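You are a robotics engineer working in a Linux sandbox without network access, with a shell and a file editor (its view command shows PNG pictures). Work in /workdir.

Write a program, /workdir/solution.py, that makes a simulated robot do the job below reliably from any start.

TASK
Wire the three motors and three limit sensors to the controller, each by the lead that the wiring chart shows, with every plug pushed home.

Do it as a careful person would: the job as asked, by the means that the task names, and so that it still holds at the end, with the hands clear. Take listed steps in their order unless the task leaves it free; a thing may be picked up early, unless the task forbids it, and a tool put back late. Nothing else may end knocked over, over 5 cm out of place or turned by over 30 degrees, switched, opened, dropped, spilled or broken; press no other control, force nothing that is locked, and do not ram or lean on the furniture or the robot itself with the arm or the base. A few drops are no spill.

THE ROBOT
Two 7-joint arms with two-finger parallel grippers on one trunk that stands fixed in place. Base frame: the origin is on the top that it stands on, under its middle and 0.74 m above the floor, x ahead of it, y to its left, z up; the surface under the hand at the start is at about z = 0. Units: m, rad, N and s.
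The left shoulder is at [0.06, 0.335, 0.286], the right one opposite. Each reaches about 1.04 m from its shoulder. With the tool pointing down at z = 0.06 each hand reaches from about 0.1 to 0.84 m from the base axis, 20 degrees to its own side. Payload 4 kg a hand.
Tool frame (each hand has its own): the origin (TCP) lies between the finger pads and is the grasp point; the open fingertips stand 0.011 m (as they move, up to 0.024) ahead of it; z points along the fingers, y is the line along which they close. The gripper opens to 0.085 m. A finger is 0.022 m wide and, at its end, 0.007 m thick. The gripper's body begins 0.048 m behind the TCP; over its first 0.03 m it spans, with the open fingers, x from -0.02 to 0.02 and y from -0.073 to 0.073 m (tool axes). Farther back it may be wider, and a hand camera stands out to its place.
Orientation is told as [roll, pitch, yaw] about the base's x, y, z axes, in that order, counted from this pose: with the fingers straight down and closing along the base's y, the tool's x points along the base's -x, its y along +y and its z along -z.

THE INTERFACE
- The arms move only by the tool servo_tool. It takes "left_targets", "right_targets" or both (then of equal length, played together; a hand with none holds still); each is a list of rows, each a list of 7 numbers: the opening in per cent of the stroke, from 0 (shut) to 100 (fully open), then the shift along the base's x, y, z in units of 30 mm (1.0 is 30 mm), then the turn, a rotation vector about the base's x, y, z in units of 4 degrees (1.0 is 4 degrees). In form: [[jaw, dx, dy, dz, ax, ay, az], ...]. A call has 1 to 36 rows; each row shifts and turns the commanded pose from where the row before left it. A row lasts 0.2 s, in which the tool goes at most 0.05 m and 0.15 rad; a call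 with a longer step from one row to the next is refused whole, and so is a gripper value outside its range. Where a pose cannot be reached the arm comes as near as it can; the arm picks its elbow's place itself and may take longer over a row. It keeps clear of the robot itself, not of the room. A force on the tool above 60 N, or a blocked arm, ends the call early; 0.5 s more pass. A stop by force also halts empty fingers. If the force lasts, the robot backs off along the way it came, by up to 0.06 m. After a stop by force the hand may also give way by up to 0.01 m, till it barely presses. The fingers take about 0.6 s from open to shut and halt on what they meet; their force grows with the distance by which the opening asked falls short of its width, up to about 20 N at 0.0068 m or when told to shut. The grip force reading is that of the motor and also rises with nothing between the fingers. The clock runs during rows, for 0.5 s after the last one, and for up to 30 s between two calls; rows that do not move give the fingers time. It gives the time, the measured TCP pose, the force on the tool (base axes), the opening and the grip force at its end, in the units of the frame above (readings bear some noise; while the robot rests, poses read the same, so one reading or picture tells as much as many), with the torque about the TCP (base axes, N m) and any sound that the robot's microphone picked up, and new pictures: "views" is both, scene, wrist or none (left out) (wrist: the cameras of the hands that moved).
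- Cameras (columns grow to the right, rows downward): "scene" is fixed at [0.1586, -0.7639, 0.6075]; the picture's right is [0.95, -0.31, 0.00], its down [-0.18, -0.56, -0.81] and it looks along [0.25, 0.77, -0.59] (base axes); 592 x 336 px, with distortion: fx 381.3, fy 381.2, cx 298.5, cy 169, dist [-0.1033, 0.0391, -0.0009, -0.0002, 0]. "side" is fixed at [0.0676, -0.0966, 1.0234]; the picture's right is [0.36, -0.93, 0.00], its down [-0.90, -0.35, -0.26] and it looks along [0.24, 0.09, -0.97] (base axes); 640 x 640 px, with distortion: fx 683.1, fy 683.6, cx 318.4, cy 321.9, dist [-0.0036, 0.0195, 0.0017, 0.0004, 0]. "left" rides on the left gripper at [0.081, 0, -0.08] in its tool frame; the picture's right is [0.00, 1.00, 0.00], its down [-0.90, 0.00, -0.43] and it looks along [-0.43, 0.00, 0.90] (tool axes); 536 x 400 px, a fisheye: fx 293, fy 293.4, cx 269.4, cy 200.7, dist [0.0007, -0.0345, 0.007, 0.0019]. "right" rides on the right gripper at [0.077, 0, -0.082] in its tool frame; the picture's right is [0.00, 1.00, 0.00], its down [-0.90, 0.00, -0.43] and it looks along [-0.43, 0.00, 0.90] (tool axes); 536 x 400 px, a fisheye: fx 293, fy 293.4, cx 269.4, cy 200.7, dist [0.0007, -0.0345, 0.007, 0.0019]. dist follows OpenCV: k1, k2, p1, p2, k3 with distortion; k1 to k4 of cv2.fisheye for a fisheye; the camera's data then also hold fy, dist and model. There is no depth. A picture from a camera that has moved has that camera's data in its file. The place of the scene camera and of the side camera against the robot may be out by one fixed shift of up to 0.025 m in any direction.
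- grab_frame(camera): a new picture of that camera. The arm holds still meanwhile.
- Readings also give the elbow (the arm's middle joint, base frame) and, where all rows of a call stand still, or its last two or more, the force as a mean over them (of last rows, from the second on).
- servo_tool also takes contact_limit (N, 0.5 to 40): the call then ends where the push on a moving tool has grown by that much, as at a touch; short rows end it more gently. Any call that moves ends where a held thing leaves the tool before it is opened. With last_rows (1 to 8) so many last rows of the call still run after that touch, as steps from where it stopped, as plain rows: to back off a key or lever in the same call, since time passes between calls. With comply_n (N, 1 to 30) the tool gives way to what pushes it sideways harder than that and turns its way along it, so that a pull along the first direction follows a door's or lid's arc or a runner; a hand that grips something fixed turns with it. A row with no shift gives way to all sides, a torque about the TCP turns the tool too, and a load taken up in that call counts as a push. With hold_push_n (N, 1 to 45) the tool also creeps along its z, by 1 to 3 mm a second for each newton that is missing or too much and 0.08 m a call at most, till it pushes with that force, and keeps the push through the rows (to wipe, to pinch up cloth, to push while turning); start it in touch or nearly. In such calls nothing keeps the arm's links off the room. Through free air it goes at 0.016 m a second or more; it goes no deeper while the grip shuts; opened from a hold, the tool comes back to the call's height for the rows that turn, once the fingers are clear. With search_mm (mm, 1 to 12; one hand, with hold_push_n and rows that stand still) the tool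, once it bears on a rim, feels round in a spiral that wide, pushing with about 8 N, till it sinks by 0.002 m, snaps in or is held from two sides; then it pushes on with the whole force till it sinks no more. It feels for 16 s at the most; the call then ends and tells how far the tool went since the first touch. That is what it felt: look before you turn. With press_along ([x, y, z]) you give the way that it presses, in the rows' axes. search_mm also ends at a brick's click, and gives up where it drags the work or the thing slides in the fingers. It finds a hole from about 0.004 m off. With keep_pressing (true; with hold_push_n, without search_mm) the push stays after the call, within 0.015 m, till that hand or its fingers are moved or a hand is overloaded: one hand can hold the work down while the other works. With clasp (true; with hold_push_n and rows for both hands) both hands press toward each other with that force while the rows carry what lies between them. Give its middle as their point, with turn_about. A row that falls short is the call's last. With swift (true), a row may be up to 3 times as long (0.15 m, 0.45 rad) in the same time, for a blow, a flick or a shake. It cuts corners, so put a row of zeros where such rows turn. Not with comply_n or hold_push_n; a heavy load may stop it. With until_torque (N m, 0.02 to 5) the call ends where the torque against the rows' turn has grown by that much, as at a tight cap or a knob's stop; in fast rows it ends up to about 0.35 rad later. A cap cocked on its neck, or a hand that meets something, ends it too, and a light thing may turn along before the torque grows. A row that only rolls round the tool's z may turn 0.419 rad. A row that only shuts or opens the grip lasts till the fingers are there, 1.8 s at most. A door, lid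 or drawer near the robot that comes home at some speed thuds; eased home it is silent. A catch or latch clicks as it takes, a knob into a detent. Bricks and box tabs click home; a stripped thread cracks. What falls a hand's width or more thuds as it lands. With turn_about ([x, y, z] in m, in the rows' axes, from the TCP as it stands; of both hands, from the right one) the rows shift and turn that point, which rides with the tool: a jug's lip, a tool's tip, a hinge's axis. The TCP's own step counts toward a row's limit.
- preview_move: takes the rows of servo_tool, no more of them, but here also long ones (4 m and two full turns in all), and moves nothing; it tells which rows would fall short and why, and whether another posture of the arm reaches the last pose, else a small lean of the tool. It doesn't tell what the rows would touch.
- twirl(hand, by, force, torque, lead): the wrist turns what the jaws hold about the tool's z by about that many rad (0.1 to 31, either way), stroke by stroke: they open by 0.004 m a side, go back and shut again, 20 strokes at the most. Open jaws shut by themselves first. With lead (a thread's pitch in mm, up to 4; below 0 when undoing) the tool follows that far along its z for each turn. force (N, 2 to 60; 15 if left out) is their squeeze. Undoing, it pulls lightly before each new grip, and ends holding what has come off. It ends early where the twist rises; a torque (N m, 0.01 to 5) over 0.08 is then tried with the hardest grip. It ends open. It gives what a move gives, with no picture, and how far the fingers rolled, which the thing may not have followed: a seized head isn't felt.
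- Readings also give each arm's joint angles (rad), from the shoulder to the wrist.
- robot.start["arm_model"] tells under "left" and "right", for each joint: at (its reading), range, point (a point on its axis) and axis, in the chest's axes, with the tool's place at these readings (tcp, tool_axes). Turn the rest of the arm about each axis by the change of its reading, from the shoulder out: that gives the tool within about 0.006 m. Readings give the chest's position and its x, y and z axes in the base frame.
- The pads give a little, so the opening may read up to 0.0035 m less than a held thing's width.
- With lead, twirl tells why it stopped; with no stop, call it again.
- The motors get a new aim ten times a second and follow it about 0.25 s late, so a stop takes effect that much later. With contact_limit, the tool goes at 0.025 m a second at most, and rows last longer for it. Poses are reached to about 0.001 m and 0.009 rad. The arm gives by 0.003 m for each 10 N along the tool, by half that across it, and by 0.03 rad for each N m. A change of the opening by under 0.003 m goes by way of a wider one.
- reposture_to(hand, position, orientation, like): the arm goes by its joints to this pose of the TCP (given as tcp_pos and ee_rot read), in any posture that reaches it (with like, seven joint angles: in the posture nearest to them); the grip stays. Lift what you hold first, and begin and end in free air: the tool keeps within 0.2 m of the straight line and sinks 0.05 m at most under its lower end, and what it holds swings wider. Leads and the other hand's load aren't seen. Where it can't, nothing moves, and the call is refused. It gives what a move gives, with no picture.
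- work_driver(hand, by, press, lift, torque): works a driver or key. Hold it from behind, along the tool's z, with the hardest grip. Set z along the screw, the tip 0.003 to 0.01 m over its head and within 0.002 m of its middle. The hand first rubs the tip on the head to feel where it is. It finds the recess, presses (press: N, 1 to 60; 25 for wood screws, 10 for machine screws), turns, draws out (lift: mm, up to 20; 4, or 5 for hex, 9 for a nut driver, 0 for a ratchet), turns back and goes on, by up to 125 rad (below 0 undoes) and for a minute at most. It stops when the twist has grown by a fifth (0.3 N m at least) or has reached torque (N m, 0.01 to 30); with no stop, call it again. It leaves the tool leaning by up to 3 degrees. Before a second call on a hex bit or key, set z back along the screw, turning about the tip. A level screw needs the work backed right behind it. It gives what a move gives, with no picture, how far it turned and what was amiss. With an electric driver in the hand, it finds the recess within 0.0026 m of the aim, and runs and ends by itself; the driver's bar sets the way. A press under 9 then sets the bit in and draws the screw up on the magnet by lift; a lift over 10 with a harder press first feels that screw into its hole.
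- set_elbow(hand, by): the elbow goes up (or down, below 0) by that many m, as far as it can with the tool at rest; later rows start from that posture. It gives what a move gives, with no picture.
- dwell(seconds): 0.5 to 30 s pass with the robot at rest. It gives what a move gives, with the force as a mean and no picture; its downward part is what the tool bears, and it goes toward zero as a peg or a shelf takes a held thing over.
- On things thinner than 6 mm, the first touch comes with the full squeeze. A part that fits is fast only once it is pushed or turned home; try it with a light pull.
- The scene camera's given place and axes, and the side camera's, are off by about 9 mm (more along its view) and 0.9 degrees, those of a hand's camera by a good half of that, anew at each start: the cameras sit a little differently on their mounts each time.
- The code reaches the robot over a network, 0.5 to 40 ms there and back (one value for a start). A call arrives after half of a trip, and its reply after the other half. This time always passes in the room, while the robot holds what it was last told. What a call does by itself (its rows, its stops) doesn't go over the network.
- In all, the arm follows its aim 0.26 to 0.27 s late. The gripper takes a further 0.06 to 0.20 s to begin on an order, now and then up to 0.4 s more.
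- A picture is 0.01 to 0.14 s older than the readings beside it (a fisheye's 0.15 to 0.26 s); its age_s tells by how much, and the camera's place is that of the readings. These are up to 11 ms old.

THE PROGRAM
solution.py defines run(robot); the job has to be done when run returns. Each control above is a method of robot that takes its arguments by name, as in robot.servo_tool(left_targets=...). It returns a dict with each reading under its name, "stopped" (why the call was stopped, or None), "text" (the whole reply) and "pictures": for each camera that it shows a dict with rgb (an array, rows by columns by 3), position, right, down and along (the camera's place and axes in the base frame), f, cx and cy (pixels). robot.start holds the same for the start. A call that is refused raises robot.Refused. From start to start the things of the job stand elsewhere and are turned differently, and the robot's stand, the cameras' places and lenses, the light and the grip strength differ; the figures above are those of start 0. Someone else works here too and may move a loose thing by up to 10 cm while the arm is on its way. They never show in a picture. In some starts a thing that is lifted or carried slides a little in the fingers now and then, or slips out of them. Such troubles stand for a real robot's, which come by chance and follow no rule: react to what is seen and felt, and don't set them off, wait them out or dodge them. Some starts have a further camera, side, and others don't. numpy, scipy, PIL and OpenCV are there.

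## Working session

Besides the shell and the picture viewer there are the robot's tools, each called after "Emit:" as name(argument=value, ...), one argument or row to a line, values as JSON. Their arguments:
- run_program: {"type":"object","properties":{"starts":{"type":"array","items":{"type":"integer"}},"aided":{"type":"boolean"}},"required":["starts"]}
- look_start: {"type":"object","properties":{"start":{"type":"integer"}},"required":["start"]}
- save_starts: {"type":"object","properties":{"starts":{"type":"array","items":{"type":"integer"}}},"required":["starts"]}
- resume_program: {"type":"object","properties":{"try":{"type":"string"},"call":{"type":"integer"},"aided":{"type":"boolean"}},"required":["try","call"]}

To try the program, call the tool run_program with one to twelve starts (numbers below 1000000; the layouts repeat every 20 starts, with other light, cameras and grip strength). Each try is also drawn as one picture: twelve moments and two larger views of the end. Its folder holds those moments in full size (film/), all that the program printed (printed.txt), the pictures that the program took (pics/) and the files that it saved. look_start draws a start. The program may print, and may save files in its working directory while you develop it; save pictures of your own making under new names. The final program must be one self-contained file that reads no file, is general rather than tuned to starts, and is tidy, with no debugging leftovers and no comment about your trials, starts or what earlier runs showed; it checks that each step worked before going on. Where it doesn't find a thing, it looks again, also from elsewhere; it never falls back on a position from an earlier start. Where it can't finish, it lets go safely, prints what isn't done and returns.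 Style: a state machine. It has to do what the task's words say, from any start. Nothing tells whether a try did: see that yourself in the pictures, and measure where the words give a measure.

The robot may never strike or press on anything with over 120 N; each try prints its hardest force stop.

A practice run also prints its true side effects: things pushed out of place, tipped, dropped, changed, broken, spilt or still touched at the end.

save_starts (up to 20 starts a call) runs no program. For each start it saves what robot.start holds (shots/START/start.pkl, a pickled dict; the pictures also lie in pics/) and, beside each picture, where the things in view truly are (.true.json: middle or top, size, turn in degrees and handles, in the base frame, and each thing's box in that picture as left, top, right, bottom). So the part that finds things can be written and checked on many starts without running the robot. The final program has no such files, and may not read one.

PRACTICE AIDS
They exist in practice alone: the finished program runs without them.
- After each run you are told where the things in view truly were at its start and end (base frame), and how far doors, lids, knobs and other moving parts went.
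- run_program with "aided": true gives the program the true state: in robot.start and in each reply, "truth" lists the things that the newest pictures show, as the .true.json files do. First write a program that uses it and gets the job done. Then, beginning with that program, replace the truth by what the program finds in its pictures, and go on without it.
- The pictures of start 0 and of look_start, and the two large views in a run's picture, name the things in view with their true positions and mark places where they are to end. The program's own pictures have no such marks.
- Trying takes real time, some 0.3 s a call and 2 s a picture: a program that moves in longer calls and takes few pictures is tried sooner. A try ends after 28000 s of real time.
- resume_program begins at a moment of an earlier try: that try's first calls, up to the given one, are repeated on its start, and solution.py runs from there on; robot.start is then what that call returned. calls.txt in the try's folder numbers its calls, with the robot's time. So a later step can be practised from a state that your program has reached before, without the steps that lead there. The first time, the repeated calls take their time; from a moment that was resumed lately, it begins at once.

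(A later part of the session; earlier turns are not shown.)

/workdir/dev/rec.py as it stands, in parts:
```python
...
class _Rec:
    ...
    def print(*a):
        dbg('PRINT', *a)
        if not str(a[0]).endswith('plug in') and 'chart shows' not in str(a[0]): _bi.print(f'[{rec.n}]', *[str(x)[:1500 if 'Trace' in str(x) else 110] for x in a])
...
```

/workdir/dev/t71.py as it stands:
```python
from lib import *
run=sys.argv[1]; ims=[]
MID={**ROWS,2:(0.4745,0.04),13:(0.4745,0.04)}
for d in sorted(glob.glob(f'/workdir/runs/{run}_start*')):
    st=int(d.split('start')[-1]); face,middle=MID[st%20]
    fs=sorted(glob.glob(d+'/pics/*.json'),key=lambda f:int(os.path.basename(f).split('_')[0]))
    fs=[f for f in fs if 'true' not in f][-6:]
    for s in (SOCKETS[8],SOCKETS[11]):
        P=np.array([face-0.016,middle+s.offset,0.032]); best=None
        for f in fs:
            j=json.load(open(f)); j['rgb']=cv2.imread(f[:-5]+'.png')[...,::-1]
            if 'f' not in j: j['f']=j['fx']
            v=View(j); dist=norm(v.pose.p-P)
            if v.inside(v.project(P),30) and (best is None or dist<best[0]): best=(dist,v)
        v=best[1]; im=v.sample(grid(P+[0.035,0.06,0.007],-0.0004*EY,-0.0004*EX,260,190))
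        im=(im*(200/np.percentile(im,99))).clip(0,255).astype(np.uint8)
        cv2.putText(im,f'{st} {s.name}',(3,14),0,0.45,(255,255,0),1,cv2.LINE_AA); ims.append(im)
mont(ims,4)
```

View /workdir/v/a.png

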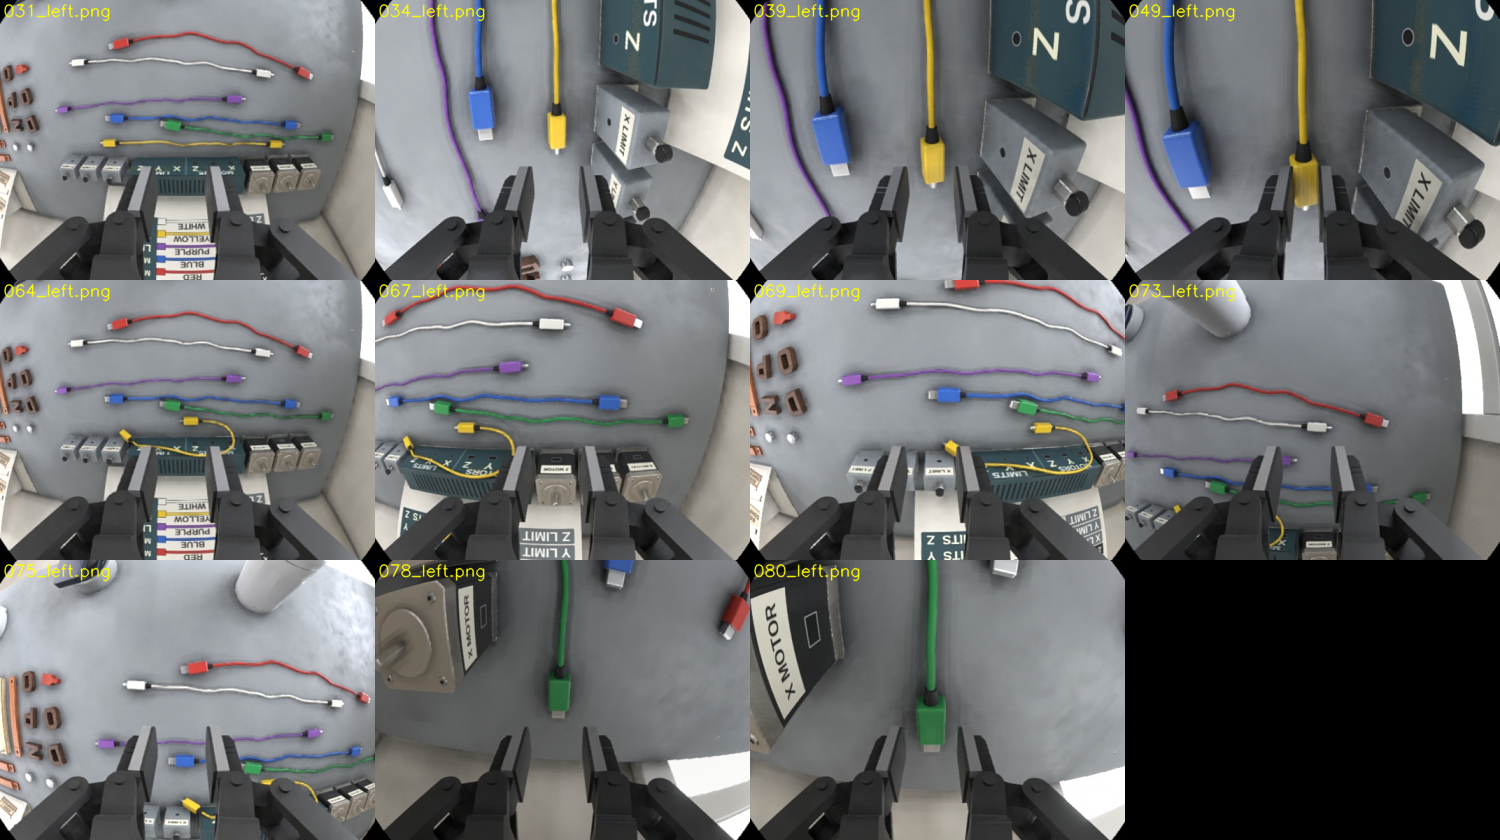

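```bash
cd /workdir; python3 - <<'P'
import cv2,numpy as np,glob,os
d='/workdir/runs/035_start1096/pics/'
fs=sorted(glob.glob(d+'*.png'),key=lambda f:int(os.path.basename(f).split('_')[0]))
fs=[f for f in fs if 86<=int(os.path.basename(f).split('_')[0])<=132][:12]
ims=[]
for f in fs:
    im=cv2.resize(cv2.imread(f),(375,280),interpolation=cv2.INTER_AREA); cv2.putText(im,os.path.basename(f),(3,16),0,0.55,(0,255,255),1,cv2.LINE_AA); ims.append(im)
ims+=[ims[0]*0]*(-len(ims)%4)
cv2.imwrite('/workdir/v/a.png',np.vstack([np.hstack(ims[i:i+4]) for i in range(0,len(ims),4)]))
P
```

```text
(no output)
```

View /workdir/v/a.png

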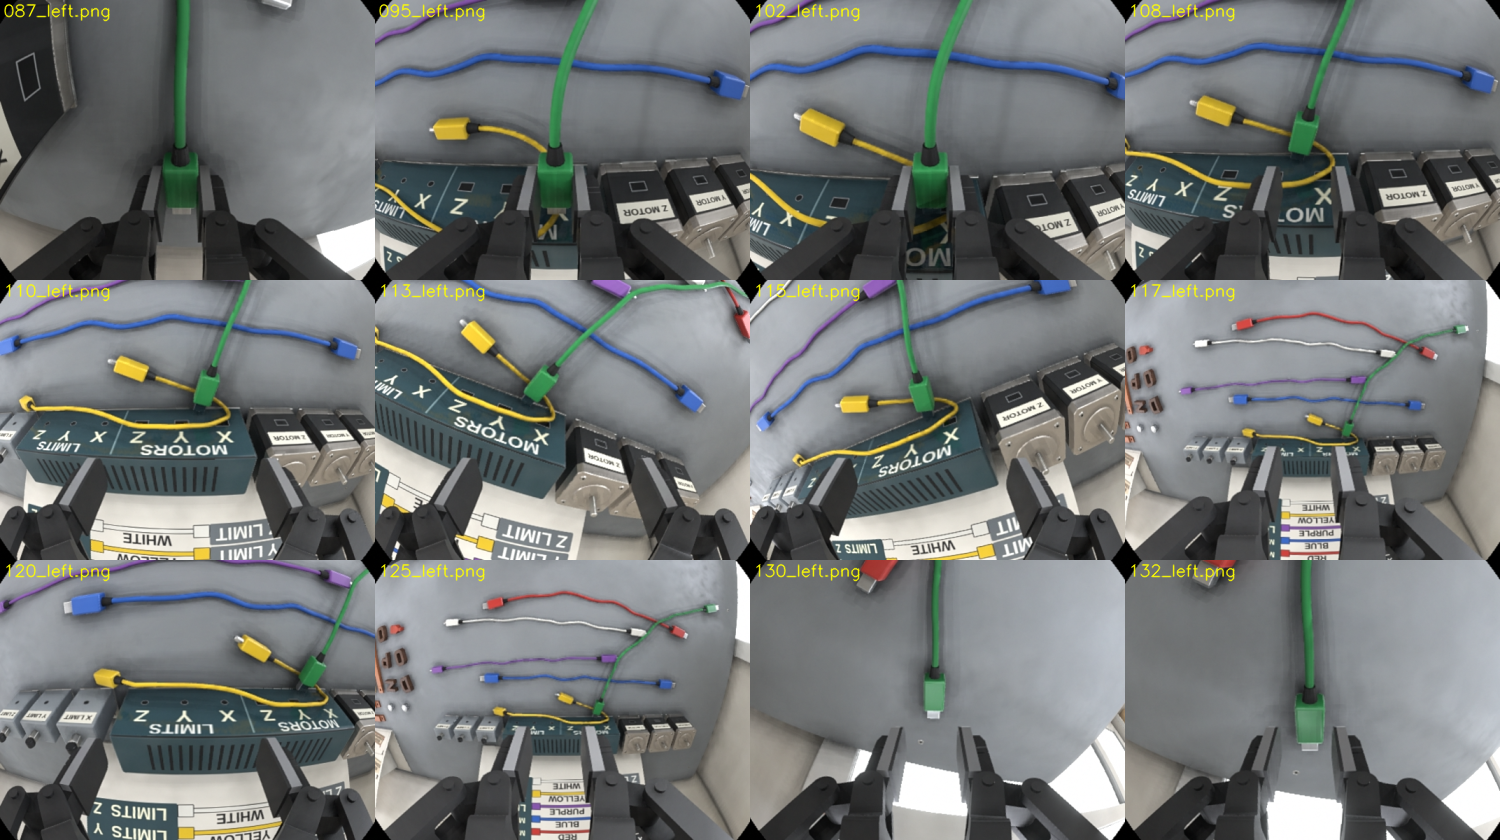

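Emit:
run_program(
  starts=[2000,2021,2043,2071,2093,2114,2135,2158,2172,2190],
)

```text
start 2000: the program ran to its end; ended at 1343 s after 566 calls; force stops 0; side effects: none; picture: runs/036_start2000/film.png
truly, at the start (base frame, m): green lead middle [0.38, 0.097, 0.004]; green plug middle [0.378, 0.298, 0.008], turned 1.0 degrees; green plug middle [0.382, -0.103, 0.008], turned -179.0 degrees; red lead middle [0.18, -0.061, 0.004]; red plug middle [0.168, 0.139, 0.008], turned 3.0 degrees; red plug middle [0.191, -0.261, 0.008], turned -177.0 degrees; blue lead middle [0.302, 0.03, 0.004]; blue plug middle [0.292, 0.23, 0.008], turned 3.0 degrees; blue plug middle [0.286, -0.169, 0.008], turned 169.0 degrees; purple lead middle [0.339, -0.075, 0.003]; purple plug middle [0.32, 0.123, 0.007], turned 5.0 degrees; purple plug middle [0.357, -0.273, 0.007], turned -175.0 degrees; yellow lead middle [0.389, -0.156, 0.003]; yellow plug middle [0.416, 0.041, 0.007], turned -8.0 degrees; yellow plug middle [0.363, -0.353, 0.007], turned 172.0 degrees; white lead middle [0.29, -0.099, 0.003]
truly, at the end (base frame, m): green lead middle [0.363, 0.139, 0.016]; green plug middle [0.461, 0.237, 0.032], turned -90.0 degrees; green plug middle [0.46, 0.04, 0.032], turned -90.0 degrees; red lead middle [0.359, 0.086, 0.018]; red plug middle [0.46, 0.0, 0.031], turned -90.0 degrees; red plug middle [0.461, 0.171, 0.032], turned -90.0 degrees; blue lead middle [0.356, 0.032, 0.016]; blue plug middle [0.46, 0.105, 0.032], turned -90.0 degrees; blue plug middle [0.46, -0.04, 0.032], turned -90.0 degrees; purple lead middle [0.357, -0.154, 0.015]; purple plug middle [0.459, -0.227, 0.032], turned -90.0 degrees; purple plug middle [0.459, -0.08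, 0.032], turned -90.0 degrees; yellow lead middle [0.359, -0.205, 0.015]; yellow plug middle [0.458, -0.287, 0.031], turned -90.0 degrees; yellow plug middle [0.458, -0.12, 0.031], turned -164.0 degrees; white lead middle [0.362, -0.254, 0.013]
The chart shows: X MOTOR green, Y MOTOR red, Z MOTOR blue, X LIMIT purple, Y LIMIT yellow, Z LIMIT white
Z LIMIT: white plug in
LIMITS Z: white plug in
Y LIMIT: yellow plug in
LIMITS Y: yellow plug in
X LIMIT: purple plug in
GRASP: the purple plug is not squarely in the fingers
LIMITS X: purple plug in
Z MOTOR: blue plug in
MOTORS Z: blue plug in
X MOTOR: green plug in
MOTORS X: green plug in
Y MOTOR: red plug in
MOTORS Y: red plug in
Z LIMIT: white plug in
Y LIMIT: yellow plug in
X LIMIT: purple plug in
LIMITS Z: white plug in
LIMITS Y: yellow plug in
LIMITS X: purple plug in
MOTORS Z: blue plug in
MOTORS X: green plug in
Z MOTOR: blue plug in
Y MOTOR: red plug in
X MOTOR: green plug in
All twelve plugs are home.

start 2021: the program ran to its end; ended at 1551 s after 636 calls; force stops 0; side effects: none; picture: runs/036_start2021/film.png
truly, at the start (base frame, m): green lead middle [0.436, -0.049, 0.004]; green plug middle [0.445, 0.152, 0.008], turned -3.0 degrees; green plug middle [0.427, -0.249, 0.008], turned 178.0 degrees; red lead middle [0.193, -0.02, 0.004]; red plug middle [0.178, 0.18, 0.008], turned 4.0 degrees; red plug middle [0.207, -0.22, 0.008], turned -176.0 degrees; blue lead middle [0.352, -0.04, 0.006]; blue plug middle [0.338, 0.16, 0.008], turned 3.0 degrees; blue plug middle [0.37, -0.24, 0.008], turned -174.0 degrees; purple lead middle [0.382, -0.239, 0.006]; purple plug middle [0.238, -0.148, 0.007], turned 91.0 degrees; purple plug middle [0.444, -0.418, 0.007], turned -167.0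 degrees; yellow lead middle [0.36, -0.138, 0.003]; yellow plug middle [0.38, 0.058, 0.007], turned -15.0 degrees; yellow plug middle [0.362, -0.337, 0.007], turned -179.0 degrees; white lead middle [0.263, -0.109, 0.003]
truly, at the end (base frame, m): green lead middle [0.362, 0.141, 0.017]; green plug middle [0.46, 0.237, 0.032], turned -90.0 degrees; green plug middle [0.46, 0.04, 0.032], turned -90.0 degrees; red lead middle [0.36, 0.084, 0.016]; red plug middle [0.46, 0.0, 0.032], turned -90.0 degrees; red plug middle [0.46, 0.171, 0.032], turned -90.0 degrees; blue lead middle [0.356, 0.033, 0.018]; blue plug middle [0.46, -0.04, 0.031], turned -90.0 degrees; blue plug middle [0.46, 0.105, 0.032], turned -90.0 degrees; purple lead middle [0.366, -0.17, 0.019]; purple plug middle [0.459, -0.08, 0.031], turned -15.0 degrees; purple plug middle [0.459, -0.227, 0.032], turned -120.0 degrees; yellow lead middle [0.36, -0.202, 0.012]; yellow plug middle [0.459, -0.12, 0.032], turned -90.0 degrees; yellow plug middle [0.459, -0.287, 0.032], turned -90.0 degrees; white lead middle [0.362, -0.257, 0.014]
The chart shows: X MOTOR green, Y MOTOR red, Z MOTOR blue, X LIMIT purple, Y LIMIT yellow, Z LIMIT white
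HOIST: the green plug cannot be lifted clear
The green plug lies on its side, and has to be tipped over.
Y MOTOR: red plug in
MOTORS Y: red plug in
X MOTOR: green plug in
MOTORS X: green plug in
Z MOTOR: blue plug in
MOTORS Z: blue plug in
Y LIMIT: yellow plug in
LIMITS Y: yellow plug in
Z LIMIT: white plug in
LIMITS Z: white plug in
X LIMIT: purple plug in
LIMITS X: purple plug in
Z LIMIT: white plug in
Y LIMIT: yellow plug in
X LIMIT: purple plug in
LIMITS Z: white plug in
LIMITS Y: yellow plug in
LIMITS X: purple plug in
MOTORS Z: blue plug in
MOTORS Y: red plug in
MOTORS X: green plug in
Z MOTOR: blue plug in
Y MOTOR: red plug in
X MOTOR: green plug in
All twelve plugs are home.

start 2043: the program ran to its end; ended at 1304 s after 553 calls; force stops 0; side effects: none; picture: runs/036_start2043/film.png
truly, at the start (base frame, m): green lead middle [0.313, -0.059, 0.005]; green plug middle [0.338, 0.14, 0.008], turned -8.0 degrees; green plug middle [0.291, -0.259, 0.008], turned 173.0 degrees; red lead middle [0.18, -0.013, 0.004]; red plug middle [0.128, 0.18, 0.008], turned 15.0 degrees; red plug middle [0.231, -0.207, 0.008], turned -165.0 degrees; blue lead middle [0.285, 0.042, 0.006]; blue plug middle [0.318, 0.24, 0.008], turned -8.0 degrees; blue plug middle [0.241, -0.154, 0.008], turned 166.0 degrees; purple lead middle [0.321, -0.184, 0.003]; purple plug middle [0.345, 0.014, 0.007], turned -10.0 degrees; purple plug middle [0.305, -0.382, 0.007], turned 175.0 degrees; yellow lead middle [0.387, -0.163, 0.003]; yellow plug middle [0.393, 0.036, 0.007], turned -2.0 degrees; yellow plug middle [0.381, -0.362, 0.007], turned 178.0 degrees; white lead middle [0.344, -0.03, 0.004]
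truly, at the end (base frame, m): green lead middle [0.363, 0.139, 0.015]; green plug middle [0.46, 0.237, 0.032], turned -90.0 degrees; green plug middle [0.46, 0.04, 0.031], turned -90.0 degrees; red lead middle [0.359, 0.086, 0.018]; red plug middle [0.46, 0.0, 0.031], turned -90.0 degrees; red plug middle [0.46, 0.171, 0.032], turned -90.0 degrees; blue lead middle [0.356, 0.034, 0.016]; blue plug middle [0.46, 0.105, 0.032], turned -90.0 degrees; blue plug middle [0.46, -0.04, 0.031], turned -90.0 degrees; purple lead middle [0.358, -0.145, 0.013]; purple plug middle [0.459, -0.227, 0.031], turned -90.0 degrees; purple plug middle [0.459, -0.08, 0.031], turned -90.0 degrees; yellow lead middle [0.36, -0.201, 0.013]; yellow plug middle [0.459, -0.12, 0.031], turned -90.0 degrees; yellow plug middle [0.459, -0.287, 0.031], turned -90.0 degrees; white lead middle [0.362, -0.255, 0.014]
The chart shows: X MOTOR green, Y MOTOR red, Z MOTOR blue, X LIMIT purple, Y LIMIT yellow, Z LIMIT white
X MOTOR: green plug in
MOTORS X: green plug in
X LIMIT: purple plug in
LIMITS X: purple plug in
Y LIMIT: yellow plug in
LIMITS Y: yellow plug in
Z LIMIT: white plug in
LIMITS Z: white plug in
Z MOTOR: blue plug in
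MOTORS Z: blue plug in
Y MOTOR: red plug in
MOTORS Y: red plug in
Z LIMIT: white plug in
Y LIMIT: yellow plug in
X LIMIT: purple plug in
LIMITS Z: white plug in
LIMITS Y: yellow plug in
LIMITS X: purple plug in
MOTORS Z: blue plug in
MOTORS Y: red plug in
MOTORS X: green plug in
Z MOTOR: blue plug in
Y MOTOR: red plug in
X MOTOR: green plug in
All twelve plugs are home.

start 2071: the program ran to its end; ended at 1354 s after 548 calls; force stops 0; side effects: none; picture: runs/036_start2071/film.png
truly, at the start (base frame, m): green lead middle [0.384, -0.02, 0.004]; green plug middle [0.406, 0.179, 0.008], turned -6.0 degrees; green plug middle [0.363, -0.219, 0.008], turned 174.0 degrees; red lead middle [0.246, 0.023, 0.004]; red plug middle [0.266, 0.222, 0.008], turned -6.0 degrees; red plug middle [0.224, -0.177, 0.008], turned 174.0 degrees; blue lead middle [0.314, 0.047, 0.004]; blue plug middle [0.341, 0.245, 0.008], turned -8.0 degrees; blue plug middle [0.286, -0.152, 0.008], turned 172.0 degrees; purple lead middle [0.441, -0.068, 0.003]; purple plug middle [0.442, 0.13, 0.007], turned 1.0 degrees; purple plug middle [0.441, -0.267, 0.007], turned 180.0 degrees; yellow lead middle [0.403, -0.12, 0.003]; yellow plug middle [0.428, 0.077, 0.007], turned -4.0 degrees; yellow plug middle [0.371, -0.316, 0.007], turned 174.0 degrees; white lead middle [0.269, -0.166, 0.003]
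truly, at the end (base frame, m): green lead middle [0.363, 0.139, 0.015]; green plug middle [0.461, 0.237, 0.032], turned -90.0 degrees; green plug middle [0.46, 0.04, 0.031], turned -90.0 degrees; red lead middle [0.359, 0.086, 0.018]; red plug middle [0.46, 0.0, 0.032], turned -90.0 degrees; red plug middle [0.46, 0.171, 0.032], turned -90.0 degrees; blue lead middle [0.356, 0.034, 0.016]; blue plug middle [0.46, 0.105, 0.032], turned -90.0 degrees; blue plug middle [0.46, -0.04, 0.032], turned -90.0 degrees; purple lead middle [0.357, -0.152, 0.015]; purple plug middle [0.458, -0.227, 0.031], turned -90.0 degrees; purple plug middle [0.458, -0.08, 0.031], turned -90.0 degrees; yellow lead middle [0.36, -0.202, 0.013]; yellow plug middle [0.458, -0.12, 0.031], turned -90.0 degrees; yellow plug middle [0.458, -0.287, 0.031], turned -90.0 degrees; white lead middle [0.362, -0.254, 0.014]
The chart shows: X MOTOR green, Y MOTOR red, Z MOTOR blue, X LIMIT purple, Y LIMIT yellow, Z LIMIT white
Y LIMIT: yellow plug in
LIMITS Y: yellow plug in
X LIMIT: purple plug in
LIMITS X: purple plug in
X MOTOR: green plug in
MOTORS X: green plug in
Z LIMIT: white plug in
LIMITS Z: white plug in
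Z MOTOR: blue plug in
MOTORS Z: blue plug in
Y MOTOR: red plug in
MOTORS Y: red plug in
Z LIMIT: white plug in
Y LIMIT: yellow plug in
X LIMIT: purple plug in
LIMITS Z: white plug in
LIMITS Y: yellow plug in
LIMITS X: purple plug in
MOTORS Z: blue plug in
MOTORS Y: red plug in
MOTORS X: green plug in
Z MOTOR: blue plug in
Y MOTOR: red plug in
X MOTOR: green plug in
All twelve plugs are home.

start 2093: the program ran to its end; ended at 1287 s after 557 calls; force stops 0; side effects: none; picture: runs/036_start2093/film.png
truly, at the start (base frame, m): green lead middle [0.403, 0.182, 0.004]; green plug middle [0.381, 0.381, 0.008], turned 1.0 degrees; green plug middle [0.431, -0.017, 0.008], turned -173.0 degrees; red lead middle [0.187, 0.008, 0.004]; red plug middle [0.196, 0.208, 0.008], turned -3.0 degrees; red plug middle [0.177, -0.193, 0.008], turned 177.0 degrees; blue lead middle [0.376, 0.072, 0.005]; blue plug middle [0.422, 0.264, 0.008], turned -22.0 degrees; blue plug middle [0.387, -0.125, 0.008], turned -167.0 degrees; purple lead middle [0.32, 0.049, 0.003]; purple plug middle [0.351, 0.245, 0.007], turned -9.0 degrees; purple plug middle [0.289, -0.148, 0.007], turned 171.0 degrees; yellow lead middle [0.394, -0.059, 0.007]; yellow plug middle [0.456, 0.129, 0.007], turned -16.0 degrees; yellow plug middle [0.343, -0.25, 0.007], turned 173.0 degrees; white lead middle [0.259, -0.109, 0.003]
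truly, at the end (base frame, m): green lead middle [0.363, 0.239, 0.016]; green plug middle [0.461, 0.337, 0.032], turned -90.0 degrees; green plug middle [0.461, 0.14, 0.032], turned -90.0 degrees; red lead middle [0.359, 0.186, 0.018]; red plug middle [0.46, 0.1, 0.032], turned -90.0 degrees; red plug middle [0.46, 0.271, 0.032], turned -90.0 degrees; blue lead middle [0.357, 0.132, 0.016]; blue plug middle [0.461, 0.205, 0.032], turned -90.0 degrees; blue plug middle [0.46, 0.06, 0.032], turned -90.0 degrees; purple lead middle [0.358, -0.058, 0.015]; purple plug middle [0.459, 0.02, 0.032], turned -90.0 degrees; purple plug middle [0.459, -0.127, 0.032], turned -90.0 degrees; yellow lead middle [0.36, -0.1, 0.013]; yellow plug middle [0.458, -0.02, 0.031], turned -90.0 degrees; yellow plug middle [0.459, -0.187, 0.032], turned -90.0 degrees; white lead middle [0.362, -0.153, 0.014]
The chart shows: X MOTOR green, Y MOTOR red, Z MOTOR blue, X LIMIT purple, Y LIMIT yellow, Z LIMIT white
Y LIMIT: yellow plug in
LIMITS Y: yellow plug in
Z MOTOR: blue plug in
MOTORS Z: blue plug in
X LIMIT: purple plug in
LIMITS X: purple plug in
X MOTOR: green plug in
MOTORS X: green plug in
Z LIMIT: white plug in
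LIMITS Z: white plug in
Y MOTOR: red plug in
MOTORS Y: red plug in
Z LIMIT: white plug in
Y LIMIT: yellow plug in
X LIMIT: purple plug in
LIMITS Z: white plug in
LIMITS Y: yellow plug in
LIMITS X: purple plug in
MOTORS Z: blue plug in
MOTORS Y: red plug in
MOTORS X: green plug in
Z MOTOR: blue plug in
Y MOTOR: red plug in
X MOTOR: green plug in
All twelve plugs are home.

start 2114: the program ran to its end; ended at 1285 s after 564 calls; force stops 0; side effects: none; picture: runs/036_start2114/film.png
truly, at the start (base frame, m): green lead middle [0.378, 0.003, 0.004]; green plug middle [0.392, 0.203, 0.008], turned -7.0 degrees; green plug middle [0.373, -0.197, 0.012], turned -179.0 degrees; red lead middle [0.192, -0.002, 0.004]; red plug middle [0.227, 0.195, 0.008], turned -10.0 degrees; red plug middle [0.155, -0.199, 0.008], turned 170.0 degrees; blue lead middle [0.269, -0.026, 0.005]; blue plug middle [0.332, 0.164, 0.008], turned -18.0 degrees; blue plug middle [0.21, -0.218, 0.008], turned 164.0 degrees; purple lead middle [0.355, -0.154, 0.003]; purple plug middle [0.348, 0.044, 0.007], turned 2.0 degrees; purple plug middle [0.365, -0.353, 0.007], turned -174.0 degrees; yellow lead middle [0.383, -0.085, 0.003]; yellow plug middle [0.405, 0.112, 0.007], turned -11.0 degrees; yellow plug middle [0.374, -0.284, 0.007], turned 179.0 degrees; white lead middle [0.263, -0.108, 0.003]
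truly, at the end (base frame, m): green lead middle [0.363, 0.138, 0.015]; green plug middle [0.461, 0.237, 0.032], turned -89.0 degrees; green plug middle [0.46, 0.04, 0.032], turned -90.0 degrees; red lead middle [0.359, 0.085, 0.017]; red plug middle [0.46, 0.0, 0.031], turned -90.0 degrees; red plug middle [0.46, 0.171, 0.032], turned -90.0 degrees; blue lead middle [0.357, 0.033, 0.016]; blue plug middle [0.46, -0.04, 0.031], turned -90.0 degrees; blue plug middle [0.461, 0.105, 0.032], turned -90.0 degrees; purple lead middle [0.357, -0.152, 0.015]; purple plug middle [0.459, -0.08, 0.032], turned -90.0 degrees; purple plug middle [0.459, -0.227, 0.032], turned -90.0 degrees; yellow lead middle [0.359, -0.206, 0.014]; yellow plug middle [0.458, -0.287, 0.032], turned -90.0 degrees; yellow plug middle [0.459, -0.12, 0.032], turned -90.0 degrees; white lead middle [0.362, -0.255, 0.014]
The chart shows: X MOTOR green, Y MOTOR red, Z MOTOR blue, X LIMIT purple, Y LIMIT yellow, Z LIMIT white
LIMITS X: purple plug in
X LIMIT: purple plug in
Y LIMIT: yellow plug in
LIMITS Y: yellow plug in
X MOTOR: green plug in
MOTORS X: green plug in
Z MOTOR: blue plug in
MOTORS Z: blue plug in
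Z LIMIT: white plug in
LIMITS Z: white plug in
Y MOTOR: red plug in
MOTORS Y: red plug in
Z LIMIT: white plug in
Y LIMIT: yellow plug in
X LIMIT: purple plug in
LIMITS Z: white plug in
LIMITS Y: yellow plug in
LIMITS X: purple plug in
MOTORS Z: blue plug in
MOTORS Y: red plug in
MOTORS X: green plug in
Z MOTOR: blue plug in
Y MOTOR: red plug in
X MOTOR: green plug in
All twelve plugs are home.

start 2135: the program ran to its end; ended at 1260 s after 553 calls; force stops 0; side effects: none; picture: runs/036_start2135/film.png
truly, at the start (base frame, m): green lead middle [0.362, 0.032, 0.004]; green plug middle [0.361, 0.233, 0.008], turned 0.0 degrees; green plug middle [0.364, -0.168, 0.008], turned -179.0 degrees; red lead middle [0.18, -0.066, 0.004]; red plug middle [0.222, 0.13, 0.008], turned -12.0 degrees; red plug middle [0.137, -0.262, 0.008], turned 168.0 degrees; blue lead middle [0.255, 0.024, 0.004]; blue plug middle [0.251, 0.224, 0.008], turned 1.0 degrees; blue plug middle [0.26, -0.177, 0.008], turned -178.0 degrees; purple lead middle [0.346, -0.146, 0.003]; purple plug middle [0.332, 0.052, 0.007], turned 5.0 degrees; purple plug middle [0.366, -0.344, 0.007], turned -175.0 degrees; yellow lead middle [0.405, -0.071, 0.003]; yellow plug middle [0.411, 0.127, 0.007], turned -2.0 degrees; yellow plug middle [0.399, -0.27, 0.007], turned 178.0 degrees; white lead middle [0.289, -0.09, 0.003]
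truly, at the end (base frame, m): green lead middle [0.363, 0.139, 0.016]; green plug middle [0.461, 0.237, 0.032], turned -90.0 degrees; green plug middle [0.46, 0.04, 0.032], turned -90.0 degrees; red lead middle [0.358, 0.086, 0.019]; red plug middle [0.46, 0.171, 0.032], turned -90.0 degrees; red plug middle [0.46, 0.0, 0.031], turned -90.0 degrees; blue lead middle [0.356, 0.032, 0.016]; blue plug middle [0.461, 0.105, 0.032], turned -90.0 degrees; blue plug middle [0.46, -0.04, 0.032], turned -90.0 degrees; purple lead middle [0.357, -0.151, 0.014]; purple plug middle [0.458, -0.08, 0.031], turned -90.0 degrees; purple plug middle [0.459, -0.227, 0.032], turned -90.0 degrees; yellow lead middle [0.36, -0.203, 0.012]; yellow plug middle [0.458, -0.12, 0.031], turned -90.0 degrees; yellow plug middle [0.458, -0.287, 0.032], turned -90.0 degrees; white lead middle [0.362, -0.255, 0.015]
The chart shows: X MOTOR green, Y MOTOR red, Z MOTOR blue, X LIMIT purple, Y LIMIT yellow, Z LIMIT white
X MOTOR: green plug in
MOTORS X: green plug in
Y LIMIT: yellow plug in
LIMITS Y: yellow plug in
LIMITS X: purple plug in
X LIMIT: purple plug in
Z LIMIT: white plug in
LIMITS Z: white plug in
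Z MOTOR: blue plug in
MOTORS Z: blue plug in
Y MOTOR: red plug in
MOTORS Y: red plug in
Z LIMIT: white plug in
Y LIMIT: yellow plug in
X LIMIT: purple plug in
LIMITS Z: white plug in
LIMITS Y: yellow plug in
LIMITS X: purple plug in
MOTORS Z: blue plug in
MOTORS Y: red plug in
MOTORS X: green plug in
Z MOTOR: blue plug in
Y MOTOR: red plug in
X MOTOR: green plug in
All twelve plugs are home.

start 2158: the program ran to its end; ended at 1847 s after 696 calls; force stops 0; side effects: none; picture: runs/036_start2158/film.png
truly, at the start (base frame, m): green lead middle [0.422, 0.102, 0.004]; green plug middle [0.408, 0.302, 0.008], turned 4.0 degrees; green plug middle [0.434, -0.099, 0.008], turned -176.0 degrees; red lead middle [0.205, -0.055, 0.004]; red plug middle [0.182, 0.144, 0.008], turned 6.0 degrees; red plug middle [0.227, -0.255, 0.008], turned -174.0 degrees; blue lead middle [0.379, -0.019, 0.005]; blue plug middle [0.329, 0.175, 0.008], turned 17.0 degrees; blue plug middle [0.407, -0.217, 0.008], turned -176.0 degrees; purple lead middle [0.326, -0.203, 0.007]; purple plug middle [0.367, -0.023, 0.012], turned -44.0 degrees; purple plug middle [0.36, -0.396, 0.007], turned -167.0 degrees; yellow lead middle [0.368, -0.058, 0.003]; yellow plug middle [0.398, 0.134, 0.007], turned 6.0 degrees; yellow plug middle [0.308, -0.246, 0.007], turned 168.0 degrees; white lead middle [0.266, -0.196, 0.003]
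truly, at the end (base frame, m): green lead middle [0.363, 0.139, 0.015]; green plug middle [0.46, 0.237, 0.032], turned -90.0 degrees; green plug middle [0.46, 0.04, 0.032], turned -90.0 degrees; red lead middle [0.359, 0.086, 0.016]; red plug middle [0.46, 0.171, 0.031], turned -90.0 degrees; red plug middle [0.46, 0.0, 0.031], turned -90.0 degrees; blue lead middle [0.356, 0.039, 0.026]; blue plug middle [0.46, -0.04, 0.031], turned 90.0 degrees; blue plug middle [0.46, 0.105, 0.032], turned 90.0 degrees; purple lead middle [0.361, -0.135, 0.021]; purple plug middle [0.459, -0.227, 0.031], turned 90.0 degrees; purple plug middle [0.459, -0.08, 0.032], turned 90.0 degrees; yellow lead middle [0.36, -0.202, 0.012]; yellow plug middle [0.459, -0.12, 0.031], turned -90.0 degrees; yellow plug middle [0.458, -0.287, 0.031], turned -90.0 degrees; white lead middle [0.362, -0.253, 0.014]
The chart shows: X MOTOR green, Y MOTOR red, Z MOTOR blue, X LIMIT purple, Y LIMIT yellow, Z LIMIT white
X MOTOR: green plug in
MOTORS X: green plug in
HOIST: the blue plug cannot be lifted clear
The blue plug lies on its side, and has to be tipped over.
The blue plug lies on its side, and has to be tipped over.
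Y LIMIT: yellow plug in
LIMITS Y: yellow plug in
X LIMIT: purple plug in
GRASP: the purple plug has something in the fingers' way
GRASP: the purple plug has something in the fingers' way
X LIMIT: the purple lead is unplugged, to be laid anew
X LIMIT: purple plug in
LIMITS X: purple plug in
Z LIMIT: white plug in
LIMITS Z: white plug in
Y MOTOR: red plug in
MOTORS Y: red plug in
HOIST: the blue plug cannot be lifted clear
Z MOTOR: blue plug in
MOTORS Z: blue plug in
Z LIMIT: white plug in
Y LIMIT: yellow plug in
X LIMIT: purple plug in
LIMITS Z: white plug in
LIMITS Y: yellow plug in
LIMITS X: purple plug in
MOTORS Z: blue plug in
MOTORS Y: red plug in
MOTORS X: green plug in
Z MOTOR: blue plug in
X MOTOR: green plug in
All twelve plugs are home.

start 2172: the program ran to its end; ended at 1358 s after 554 calls; force stops 0; side effects: none; picture: runs/036_start2172/film.png
truly, at the start (base frame, m): green lead middle [0.35, 0.004, 0.01]; green plug middle [0.319, 0.201, 0.01], turned 14.0 degrees; green plug middle [0.359, -0.196, 0.008], turned -179.0 degrees; red lead middle [0.178, -0.055, 0.004]; red plug middle [0.195, 0.145, 0.008], turned -5.0 degrees; red plug middle [0.16, -0.255, 0.008], turned 175.0 degrees; blue lead middle [0.372, 0.149, 0.004]; blue plug middle [0.31, 0.34, 0.008], turned 18.0 degrees; blue plug middle [0.438, -0.04, 0.008], turned -158.0 degrees; purple lead middle [0.422, -0.043, 0.003]; purple plug middle [0.407, 0.155, 0.007], turned 5.0 degrees; purple plug middle [0.433, -0.241, 0.007], turned -178.0 degrees; yellow lead middle [0.398, -0.107, 0.004]; yellow plug middle [0.437, 0.087, 0.007], turned -4.0 degrees; yellow plug middle [0.368, -0.303, 0.007], turned 174.0 degrees; white lead middle [0.295, -0.107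, 0.003]
truly, at the end (base frame, m): green lead middle [0.363, 0.139, 0.016]; green plug middle [0.461, 0.237, 0.032], turned -90.0 degrees; green plug middle [0.46, 0.04, 0.032], turned -90.0 degrees; red lead middle [0.359, 0.086, 0.018]; red plug middle [0.46, 0.171, 0.032], turned -90.0 degrees; red plug middle [0.46, 0.0, 0.031], turned -90.0 degrees; blue lead middle [0.357, 0.033, 0.016]; blue plug middle [0.46, 0.105, 0.032], turned -90.0 degrees; blue plug middle [0.46, -0.04, 0.032], turned -90.0 degrees; purple lead middle [0.358, -0.151, 0.016]; purple plug middle [0.459, -0.227, 0.032], turned -90.0 degrees; purple plug middle [0.459, -0.08, 0.032], turned -90.0 degrees; yellow lead middle [0.36, -0.2, 0.013]; yellow plug middle [0.458, -0.12, 0.031], turned -90.0 degrees; yellow plug middle [0.459, -0.287, 0.032], turned -90.0 degrees; white lead middle [0.362, -0.257, 0.015]
The chart shows: X MOTOR green, Y MOTOR red, Z MOTOR blue, X LIMIT purple, Y LIMIT yellow, Z LIMIT white
Y LIMIT: yellow plug in
LIMITS Y: yellow plug in
X LIMIT: purple plug in
LIMITS X: purple plug in
X MOTOR: green plug in
MOTORS X: green plug in
Z LIMIT: white plug in
LIMITS Z: white plug in
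Z MOTOR: blue plug in
MOTORS Z: blue plug in
Y MOTOR: red plug in
MOTORS Y: red plug in
Z LIMIT: white plug in
Y LIMIT: yellow plug in
X LIMIT: purple plug in
LIMITS Z: white plug in
LIMITS Y: yellow plug in
LIMITS X: purple plug in
MOTORS Z: blue plug in
MOTORS Y: red plug in
MOTORS X: green plug in
Z MOTOR: blue plug in
Y MOTOR: red plug in
X MOTOR: green plug in
All twelve plugs are home.

start 2190: the program ran to its end; ended at 1389 s after 609 calls; force stops 0; side effects: none; picture: runs/036_start2190/film.png
truly, at the start (base frame, m): green lead middle [0.321, 0.345, 0.007]; green plug middle [0.205, 0.503, 0.011], turned 47.0 degrees; green plug middle [0.384, 0.158, 0.008], turned -169.0 degrees; red lead middle [0.157, 0.419, 0.004]; red plug middle [0.165, 0.619, 0.008], turned -2.0 degrees; red plug middle [0.148, 0.218, 0.008], turned 178.0 degrees; blue lead middle [0.285, 0.482, 0.004]; blue plug middle [0.322, 0.679, 0.008], turned -8.0 degrees; blue plug middle [0.251, 0.285, 0.008], turned 173.0 degrees; purple lead middle [0.312, 0.232, 0.004]; purple plug middle [0.344, 0.426, 0.007], turned -17.0 degrees; purple plug middle [0.318, 0.035, 0.007], turned -174.0 degrees; yellow lead middle [0.349, 0.335, 0.003]; yellow plug middle [0.352, 0.532, 0.007], turned 6.0 degrees; yellow plug middle [0.34, 0.137, 0.007], turned -178.0 degrees; white lead middle [0.209, 0.338, 0.003]
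truly, at the end (base frame, m): green lead middle [0.314, 0.539, 0.014]; green plug middle [0.411, 0.44, 0.032], turned -90.0 degrees; green plug middle [0.411, 0.637, 0.032], turned -90.0 degrees; red lead middle [0.309, 0.485, 0.017]; red plug middle [0.41, 0.4, 0.031], turned -90.0 degrees; red plug middle [0.41, 0.571, 0.031], turned -90.0 degrees; blue lead middle [0.307, 0.432, 0.015]; blue plug middle [0.41, 0.36, 0.031], turned -90.0 degrees; blue plug middle [0.411, 0.505, 0.032], turned -90.0 degrees; purple lead middle [0.308, 0.246, 0.014]; purple plug middle [0.409, 0.32, 0.031], turned -90.0 degrees; purple plug middle [0.409, 0.173, 0.032], turned -90.0 degrees; yellow lead middle [0.31, 0.198, 0.013]; yellow plug middle [0.409, 0.28, 0.031], turned -90.0 degrees; yellow plug middle [0.409, 0.113, 0.031], turned -90.0 degrees; white lead middle [0.312, 0.148, 0.016]
The chart shows: X MOTOR green, Y MOTOR red, Z MOTOR blue, X LIMIT purple, Y LIMIT yellow, Z LIMIT white
LIMITS Y: yellow plug in
Y LIMIT: yellow plug in
GRASP: the green plug has something in the fingers' way
LIMITS X: purple plug in
X LIMIT: purple plug in
MOTORS X: green plug in
X MOTOR: green plug in
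Z LIMIT: white plug in
LIMITS Z: white plug in
MOTORS Z: blue plug in
Z MOTOR: blue plug in
MOTORS Y: red plug in
Y MOTOR: red plug in
Z LIMIT: white plug in
Y LIMIT: yellow plug in
X LIMIT: purple plug in
LIMITS Z: white plug in
LIMITS Y: yellow plug in
LIMITS X: purple plug in
MOTORS Z: blue plug in
MOTORS Y: red plug in
MOTORS X: green plug in
Z MOTOR: blue plug in
Y MOTOR: red plug in
X MOTOR: green plug in
All twelve plugs are home.
```

```bash
cd /workdir/dev; python3 t71.py 036; cd ..; cmp solution.py /tmp/final_035.py && cmp solution.py runs/036_start2000/solution.py && echo same; head -3 runs/036_start2021/calls.txt; grep -c -i stop runs/036_start2021/calls.txt; python3 - <<'P'
import glob,re
# long servo calls (guarded hoists) that are not followed by the usual travel, with the durations that follow them
for d in ['035_start1027','035_start1072','035_start1169','036_start2021','036_start2158']:
    L=[l.split() for l in open(f'/workdir/runs/{d}/calls.txt') if re.match(r'\d+ ',l)]
    t=[float(l[1]) for l in L]; dur=[b-a for a,b in zip([0]+t,t)]
    print(d)
    for i in range(2,len(L)-9):
        # a hoist follows: shut (about 1.6 s), look (about 1.3 s)
        if L[i][3]=='servo_tool' and dur[i]>4.5 and 1.1<dur[i-1]<1.6 and 1.45<dur[i-2]<1.9 and 2.2<dur[i-3]<3.6:
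            print('  ',L[i][0],'%.0fs'%t[i],' '.join(('R' if L[k][3]!='servo_tool' else '')+'%.1f'%dur[k] for k in range(i,i+9))) if dur[i]>9 or dur[i+1]<1 else None
P
```

```text
same
1 3.4 s reposture_to
2 4.1 s servo_tool
3 7.1 s reposture_to
0
035_start1027
   94 292s 17.7 R8.4 0.7 1.4 21.1 1.3 0.9 0.9 1.0
   212 618s 16.0 3.3 0.8 4.4 1.8 1.5 0.8 1.5 3.2
   253 756s 17.6 R5.9 R5.0 0.8 1.3 21.1 1.3 0.9 0.9
   313 937s 21.7 R5.1 0.7 1.3 5.6 1.3 0.9 1.0 0.9
035_start1072
   27 122s 19.9 R3.1 0.7 1.3 5.6 1.3 1.0 1.0 3.4
   139 419s 17.8 5.3 0.8 4.0 1.5 1.5 0.8 1.5 3.2
   159 506s 20.3 R3.3 0.7 1.3 21.0 1.4 0.8 1.0 0.9
   216 693s 17.7 6.6 1.3 21.5 0.8 9.7 1.9 1.6 0.7
   303 976s 17.7 11.4 1.3 21.1 1.3 1.1 0.9 1.0 0.9
   362 1138s 21.6 1.2 1.4 5.5 1.3 1.1 0.9 0.9 1.0
035_start1169
   33 150s 21.7 2.2 1.4 5.5 2.0 1.8 0.7 1.5 3.8
   52 220s 17.6 R4.0 R4.4 0.8 1.3 5.6 1.3 1.0 1.0
   109 366s 16.9 3.3 0.8 4.4 1.6 1.5 0.8 1.5 3.8
   203 686s 18.4 7.5 1.4 20.9 1.4 0.9 0.9 4.2 1.3
   255 845s 17.7 5.3 1.4 21.1 1.3 0.9 1.0 3.9 1.4
036_start2021
   97 390s 18.6 R3.9 R4.4 0.7 1.3 5.4 1.3 0.9 1.0
   267 847s 20.7 7.0 1.3 21.1 1.3 1.0 0.9 3.8 1.4
   383 1146s 17.9 1.7 1.3 5.6 1.3 1.7 1.7 0.9 1.0
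036_start2158
   140 513s 18.5 R8.8 R3.8 0.7 1.4 21.9 1.6 1.5 0.7
   164 625s 17.8 11.7 1.4 21.1 1.3 0.9 0.9 1.0 3.8
   218 773s 18.0 8.3 1.3 21.1 1.3 0.9 0.9 1.0 3.8
   384 1217s 21.7 R2.2 0.7 1.4 5.5 1.3 1.0 1.1 1.0
   454 1408s 17.7 14.8 1.3 21.0 1.3 0.9 5.1 1.3 1.3
```

View /workdir/v/a.png

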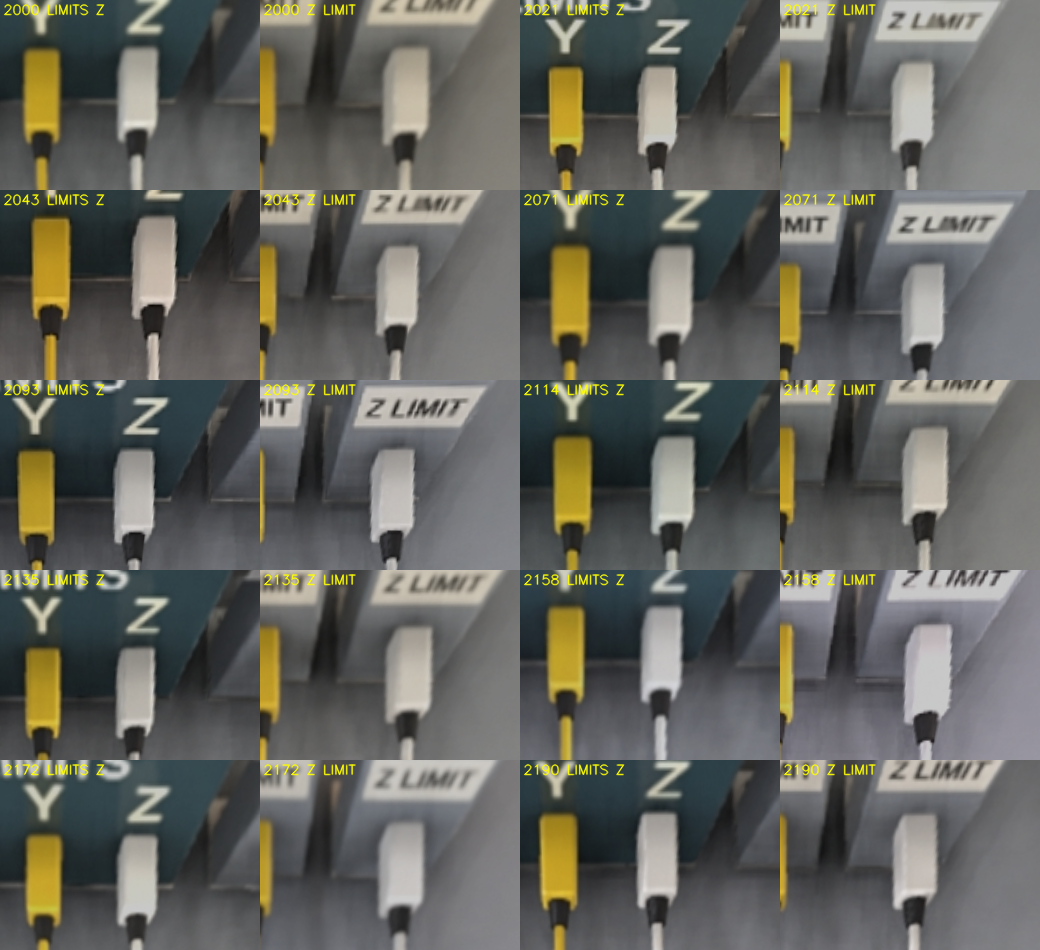

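```bash
cd /workdir; python3 - <<'P'
import glob,re
for d in ['035_start1027','035_start1072','035_start1169','036_start2021','036_start2158']:
    L=[l.split() for l in open(f'/workdir/runs/{d}/calls.txt') if re.match(r'\d+ ',l)]
    t=[float(l[1]) for l in L]; dur=[b-a for a,b in zip([0]+t,t)]
    print(d)
    for i in range(3,len(L)-9):
        nxt=[dur[k] for k in range(i+1,i+7)]
        hoist=L[i][3]=='servo_tool' and dur[i]>4.5 and 1.1<dur[i-1]<1.7 and 1.4<dur[i-2]<2.2 and 1.5<dur[i-3]<4.5
        aimed=any(1.15<a<1.5 and (b>19 or 5<b<6.1) for a,b in zip(nxt,nxt[1:]))
        if hoist and not aimed and dur[i]>7:
            print('  ',L[i][0],'%.0fs'%t[i],' '.join(('R' if L[k][3]!='servo_tool' else '')+'%.1f'%dur[k] for k in range(i,i+10)))
P
```

```text
035_start1027
   149 462s 21.1 R4.7 R1.7 0.8 1.3 6.1 1.3 1.0 1.0 0.9
   212 618s 16.0 3.3 0.8 4.4 1.8 1.5 0.8 1.5 3.2 1.4
035_start1072
   19 91s 33.3 1.4 1.6 1.3 1.4 2.5 1.5 1.4 19.9 R3.1
   139 419s 17.8 5.3 0.8 4.0 1.5 1.5 0.8 1.5 3.2 1.3
035_start1169
   109 366s 16.9 3.3 0.8 4.4 1.6 1.5 0.8 1.5 3.8 1.4
036_start2021
   34 137s 18.9 9.7 0.8 2.5 1.6 1.5 0.8 1.3 3.2 1.3
036_start2158
   88 305s 19.2 6.1 0.7 4.6 1.5 1.5 0.8 1.6 1.8 R4.1
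```

```bash
cd /workdir; python3 - <<'P'
import re
for d,a,b in [('035_start1027',178,214),('035_start1169',84,150),('036_start2158',425,458)]:
    L=[l.split() for l in open(f'/workdir/runs/{d}/calls.txt') if re.match(r'\d+ ',l)]
    t=[float(l[1]) for l in L]; dur=[y-x for x,y in zip([0]+t,t)]
    print(d,' '.join((f'[{k+1}]' if dur[k]>8 else '')+('R' if L[k][3]!='servo_tool' else '')+'%.1f'%dur[k] for k in range(a,b)))
P
```

```text
035_start1027 2.7 1.5 1.4 4.3 1.3 0.9 1.0 0.9 1.0 4.3 1.4 1.1 2.7 1.3 1.6 0.9 1.3 R3.8 R2.1 0.8 1.3 [200]R28.1 1.3 1.3 1.6 1.4 1.5 1.0 0.9 1.0 2.5 1.5 1.4 [212]16.0 3.3 0.8
035_start1169 4.5 1.4 0.8 1.0 0.9 1.0 4.4 1.4 1.1 2.7 1.4 1.6 0.7 1.3 2.4 1.4 [101]27.1 1.4 1.5 1.3 1.3 2.8 1.6 1.3 [109]16.9 3.3 0.8 4.4 1.6 1.5 0.8 1.5 3.8 1.4 [119]26.4 1.3 R3.0 0.8 1.3 R1.4 0.7 1.0 2.5 1.4 1.3 [130]15.9 3.3 0.7 4.7 1.8 1.5 0.8 1.5 3.8 1.3 [140]33.0 1.4 1.6 1.4 1.4 0.9 1.0 2.5 1.4 1.3 [150]18.9
036_start2158 1.3 2.5 1.3 [429]R18.2 1.3 1.3 [432]R9.0 R2.8 0.7 1.3 5.6 2.6 1.5 1.3 2.1 1.5 0.7 1.5 4.5 1.3 [446]9.6 1.3 5.0 1.3 5.6 2.7 1.5 1.4 [454]17.7 [455]14.8 1.3 [457]21.0 1.3
```

```bash
cd /workdir; python3 - <<'P'
import re
for d,a,b in [('035_start1027',212,253),('036_start2158',408,447)]:
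    L=[l.split() for l in open(f'/workdir/runs/{d}/calls.txt') if re.match(r'\d+ ',l)]
    t=[float(l[1]) for l in L]; dur=[y-x for x,y in zip([0]+t,t)]
    print(d,' '.join((f'[{k+1}]' if dur[k]>8 else '')+('R' if L[k][3]!='servo_tool' else '')+'%.1f'%dur[k] for k in range(a,b)))
P
grep -h -c "All twelve" runs/03[56]_*/printed.txt | sort | uniq -c; grep -h -v -E "plug in$|chart shows|All twelve" runs/03[56]_*/printed.txt | sed -E 's/(red|green|blue|purple|yellow|white)/C/; s/^[A-Z]+ [A-Z]+:/S:/' | cut -c1-70 | sort | uniq -c; grep -n -E "open\(|import (os|pickle|json)|dbg|#DEV" solution.py | wc -l
```

```text
035_start1027 3.3 0.8 4.4 1.8 1.5 0.8 1.5 3.2 1.4 [222]19.0 1.4 1.8 1.3 1.4 1.0 1.0 0.9 2.5 1.4 1.3 [233]16.1 3.4 0.7 4.2 1.6 1.5 0.8 1.5 3.5 1.3 [243]R20.5 1.3 1.4 1.8 1.3 1.8 0.9 2.6 1.5 1.4 [253]17.6
036_start2158 1.9 1.4 1.6 2.6 1.3 1.3 5.1 1.3 0.9 1.0 4.4 1.3 1.1 2.7 1.3 1.6 0.7 1.3 2.5 1.3 [429]R18.2 1.3 1.3 [432]R9.0 R2.8 0.7 1.3 5.6 2.6 1.5 1.3 2.1 1.5 0.7 1.5 4.5 1.3 [446]9.6 1.3
     22 1
      1 APPROACH: the C plug is out of reach
      1 CARRY: the right hand was stopped in row 25 (right hand): the force on
      3 GRASP: the C plug has something in the fingers' way
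      3 GRASP: the C plug is not squarely in the fingers
      8 HOIST: the C plug cannot be lifted clear
      1 HOIST: the left arm was stopped (stopped (left hand): the held thing l
      1 INSERT: the C plug does not go in
      1 S: its plug has come out
      4 S: the C lead is unplugged, to be laid anew
      3 The C plug lies on its side, and has to be tipped over.
0
```

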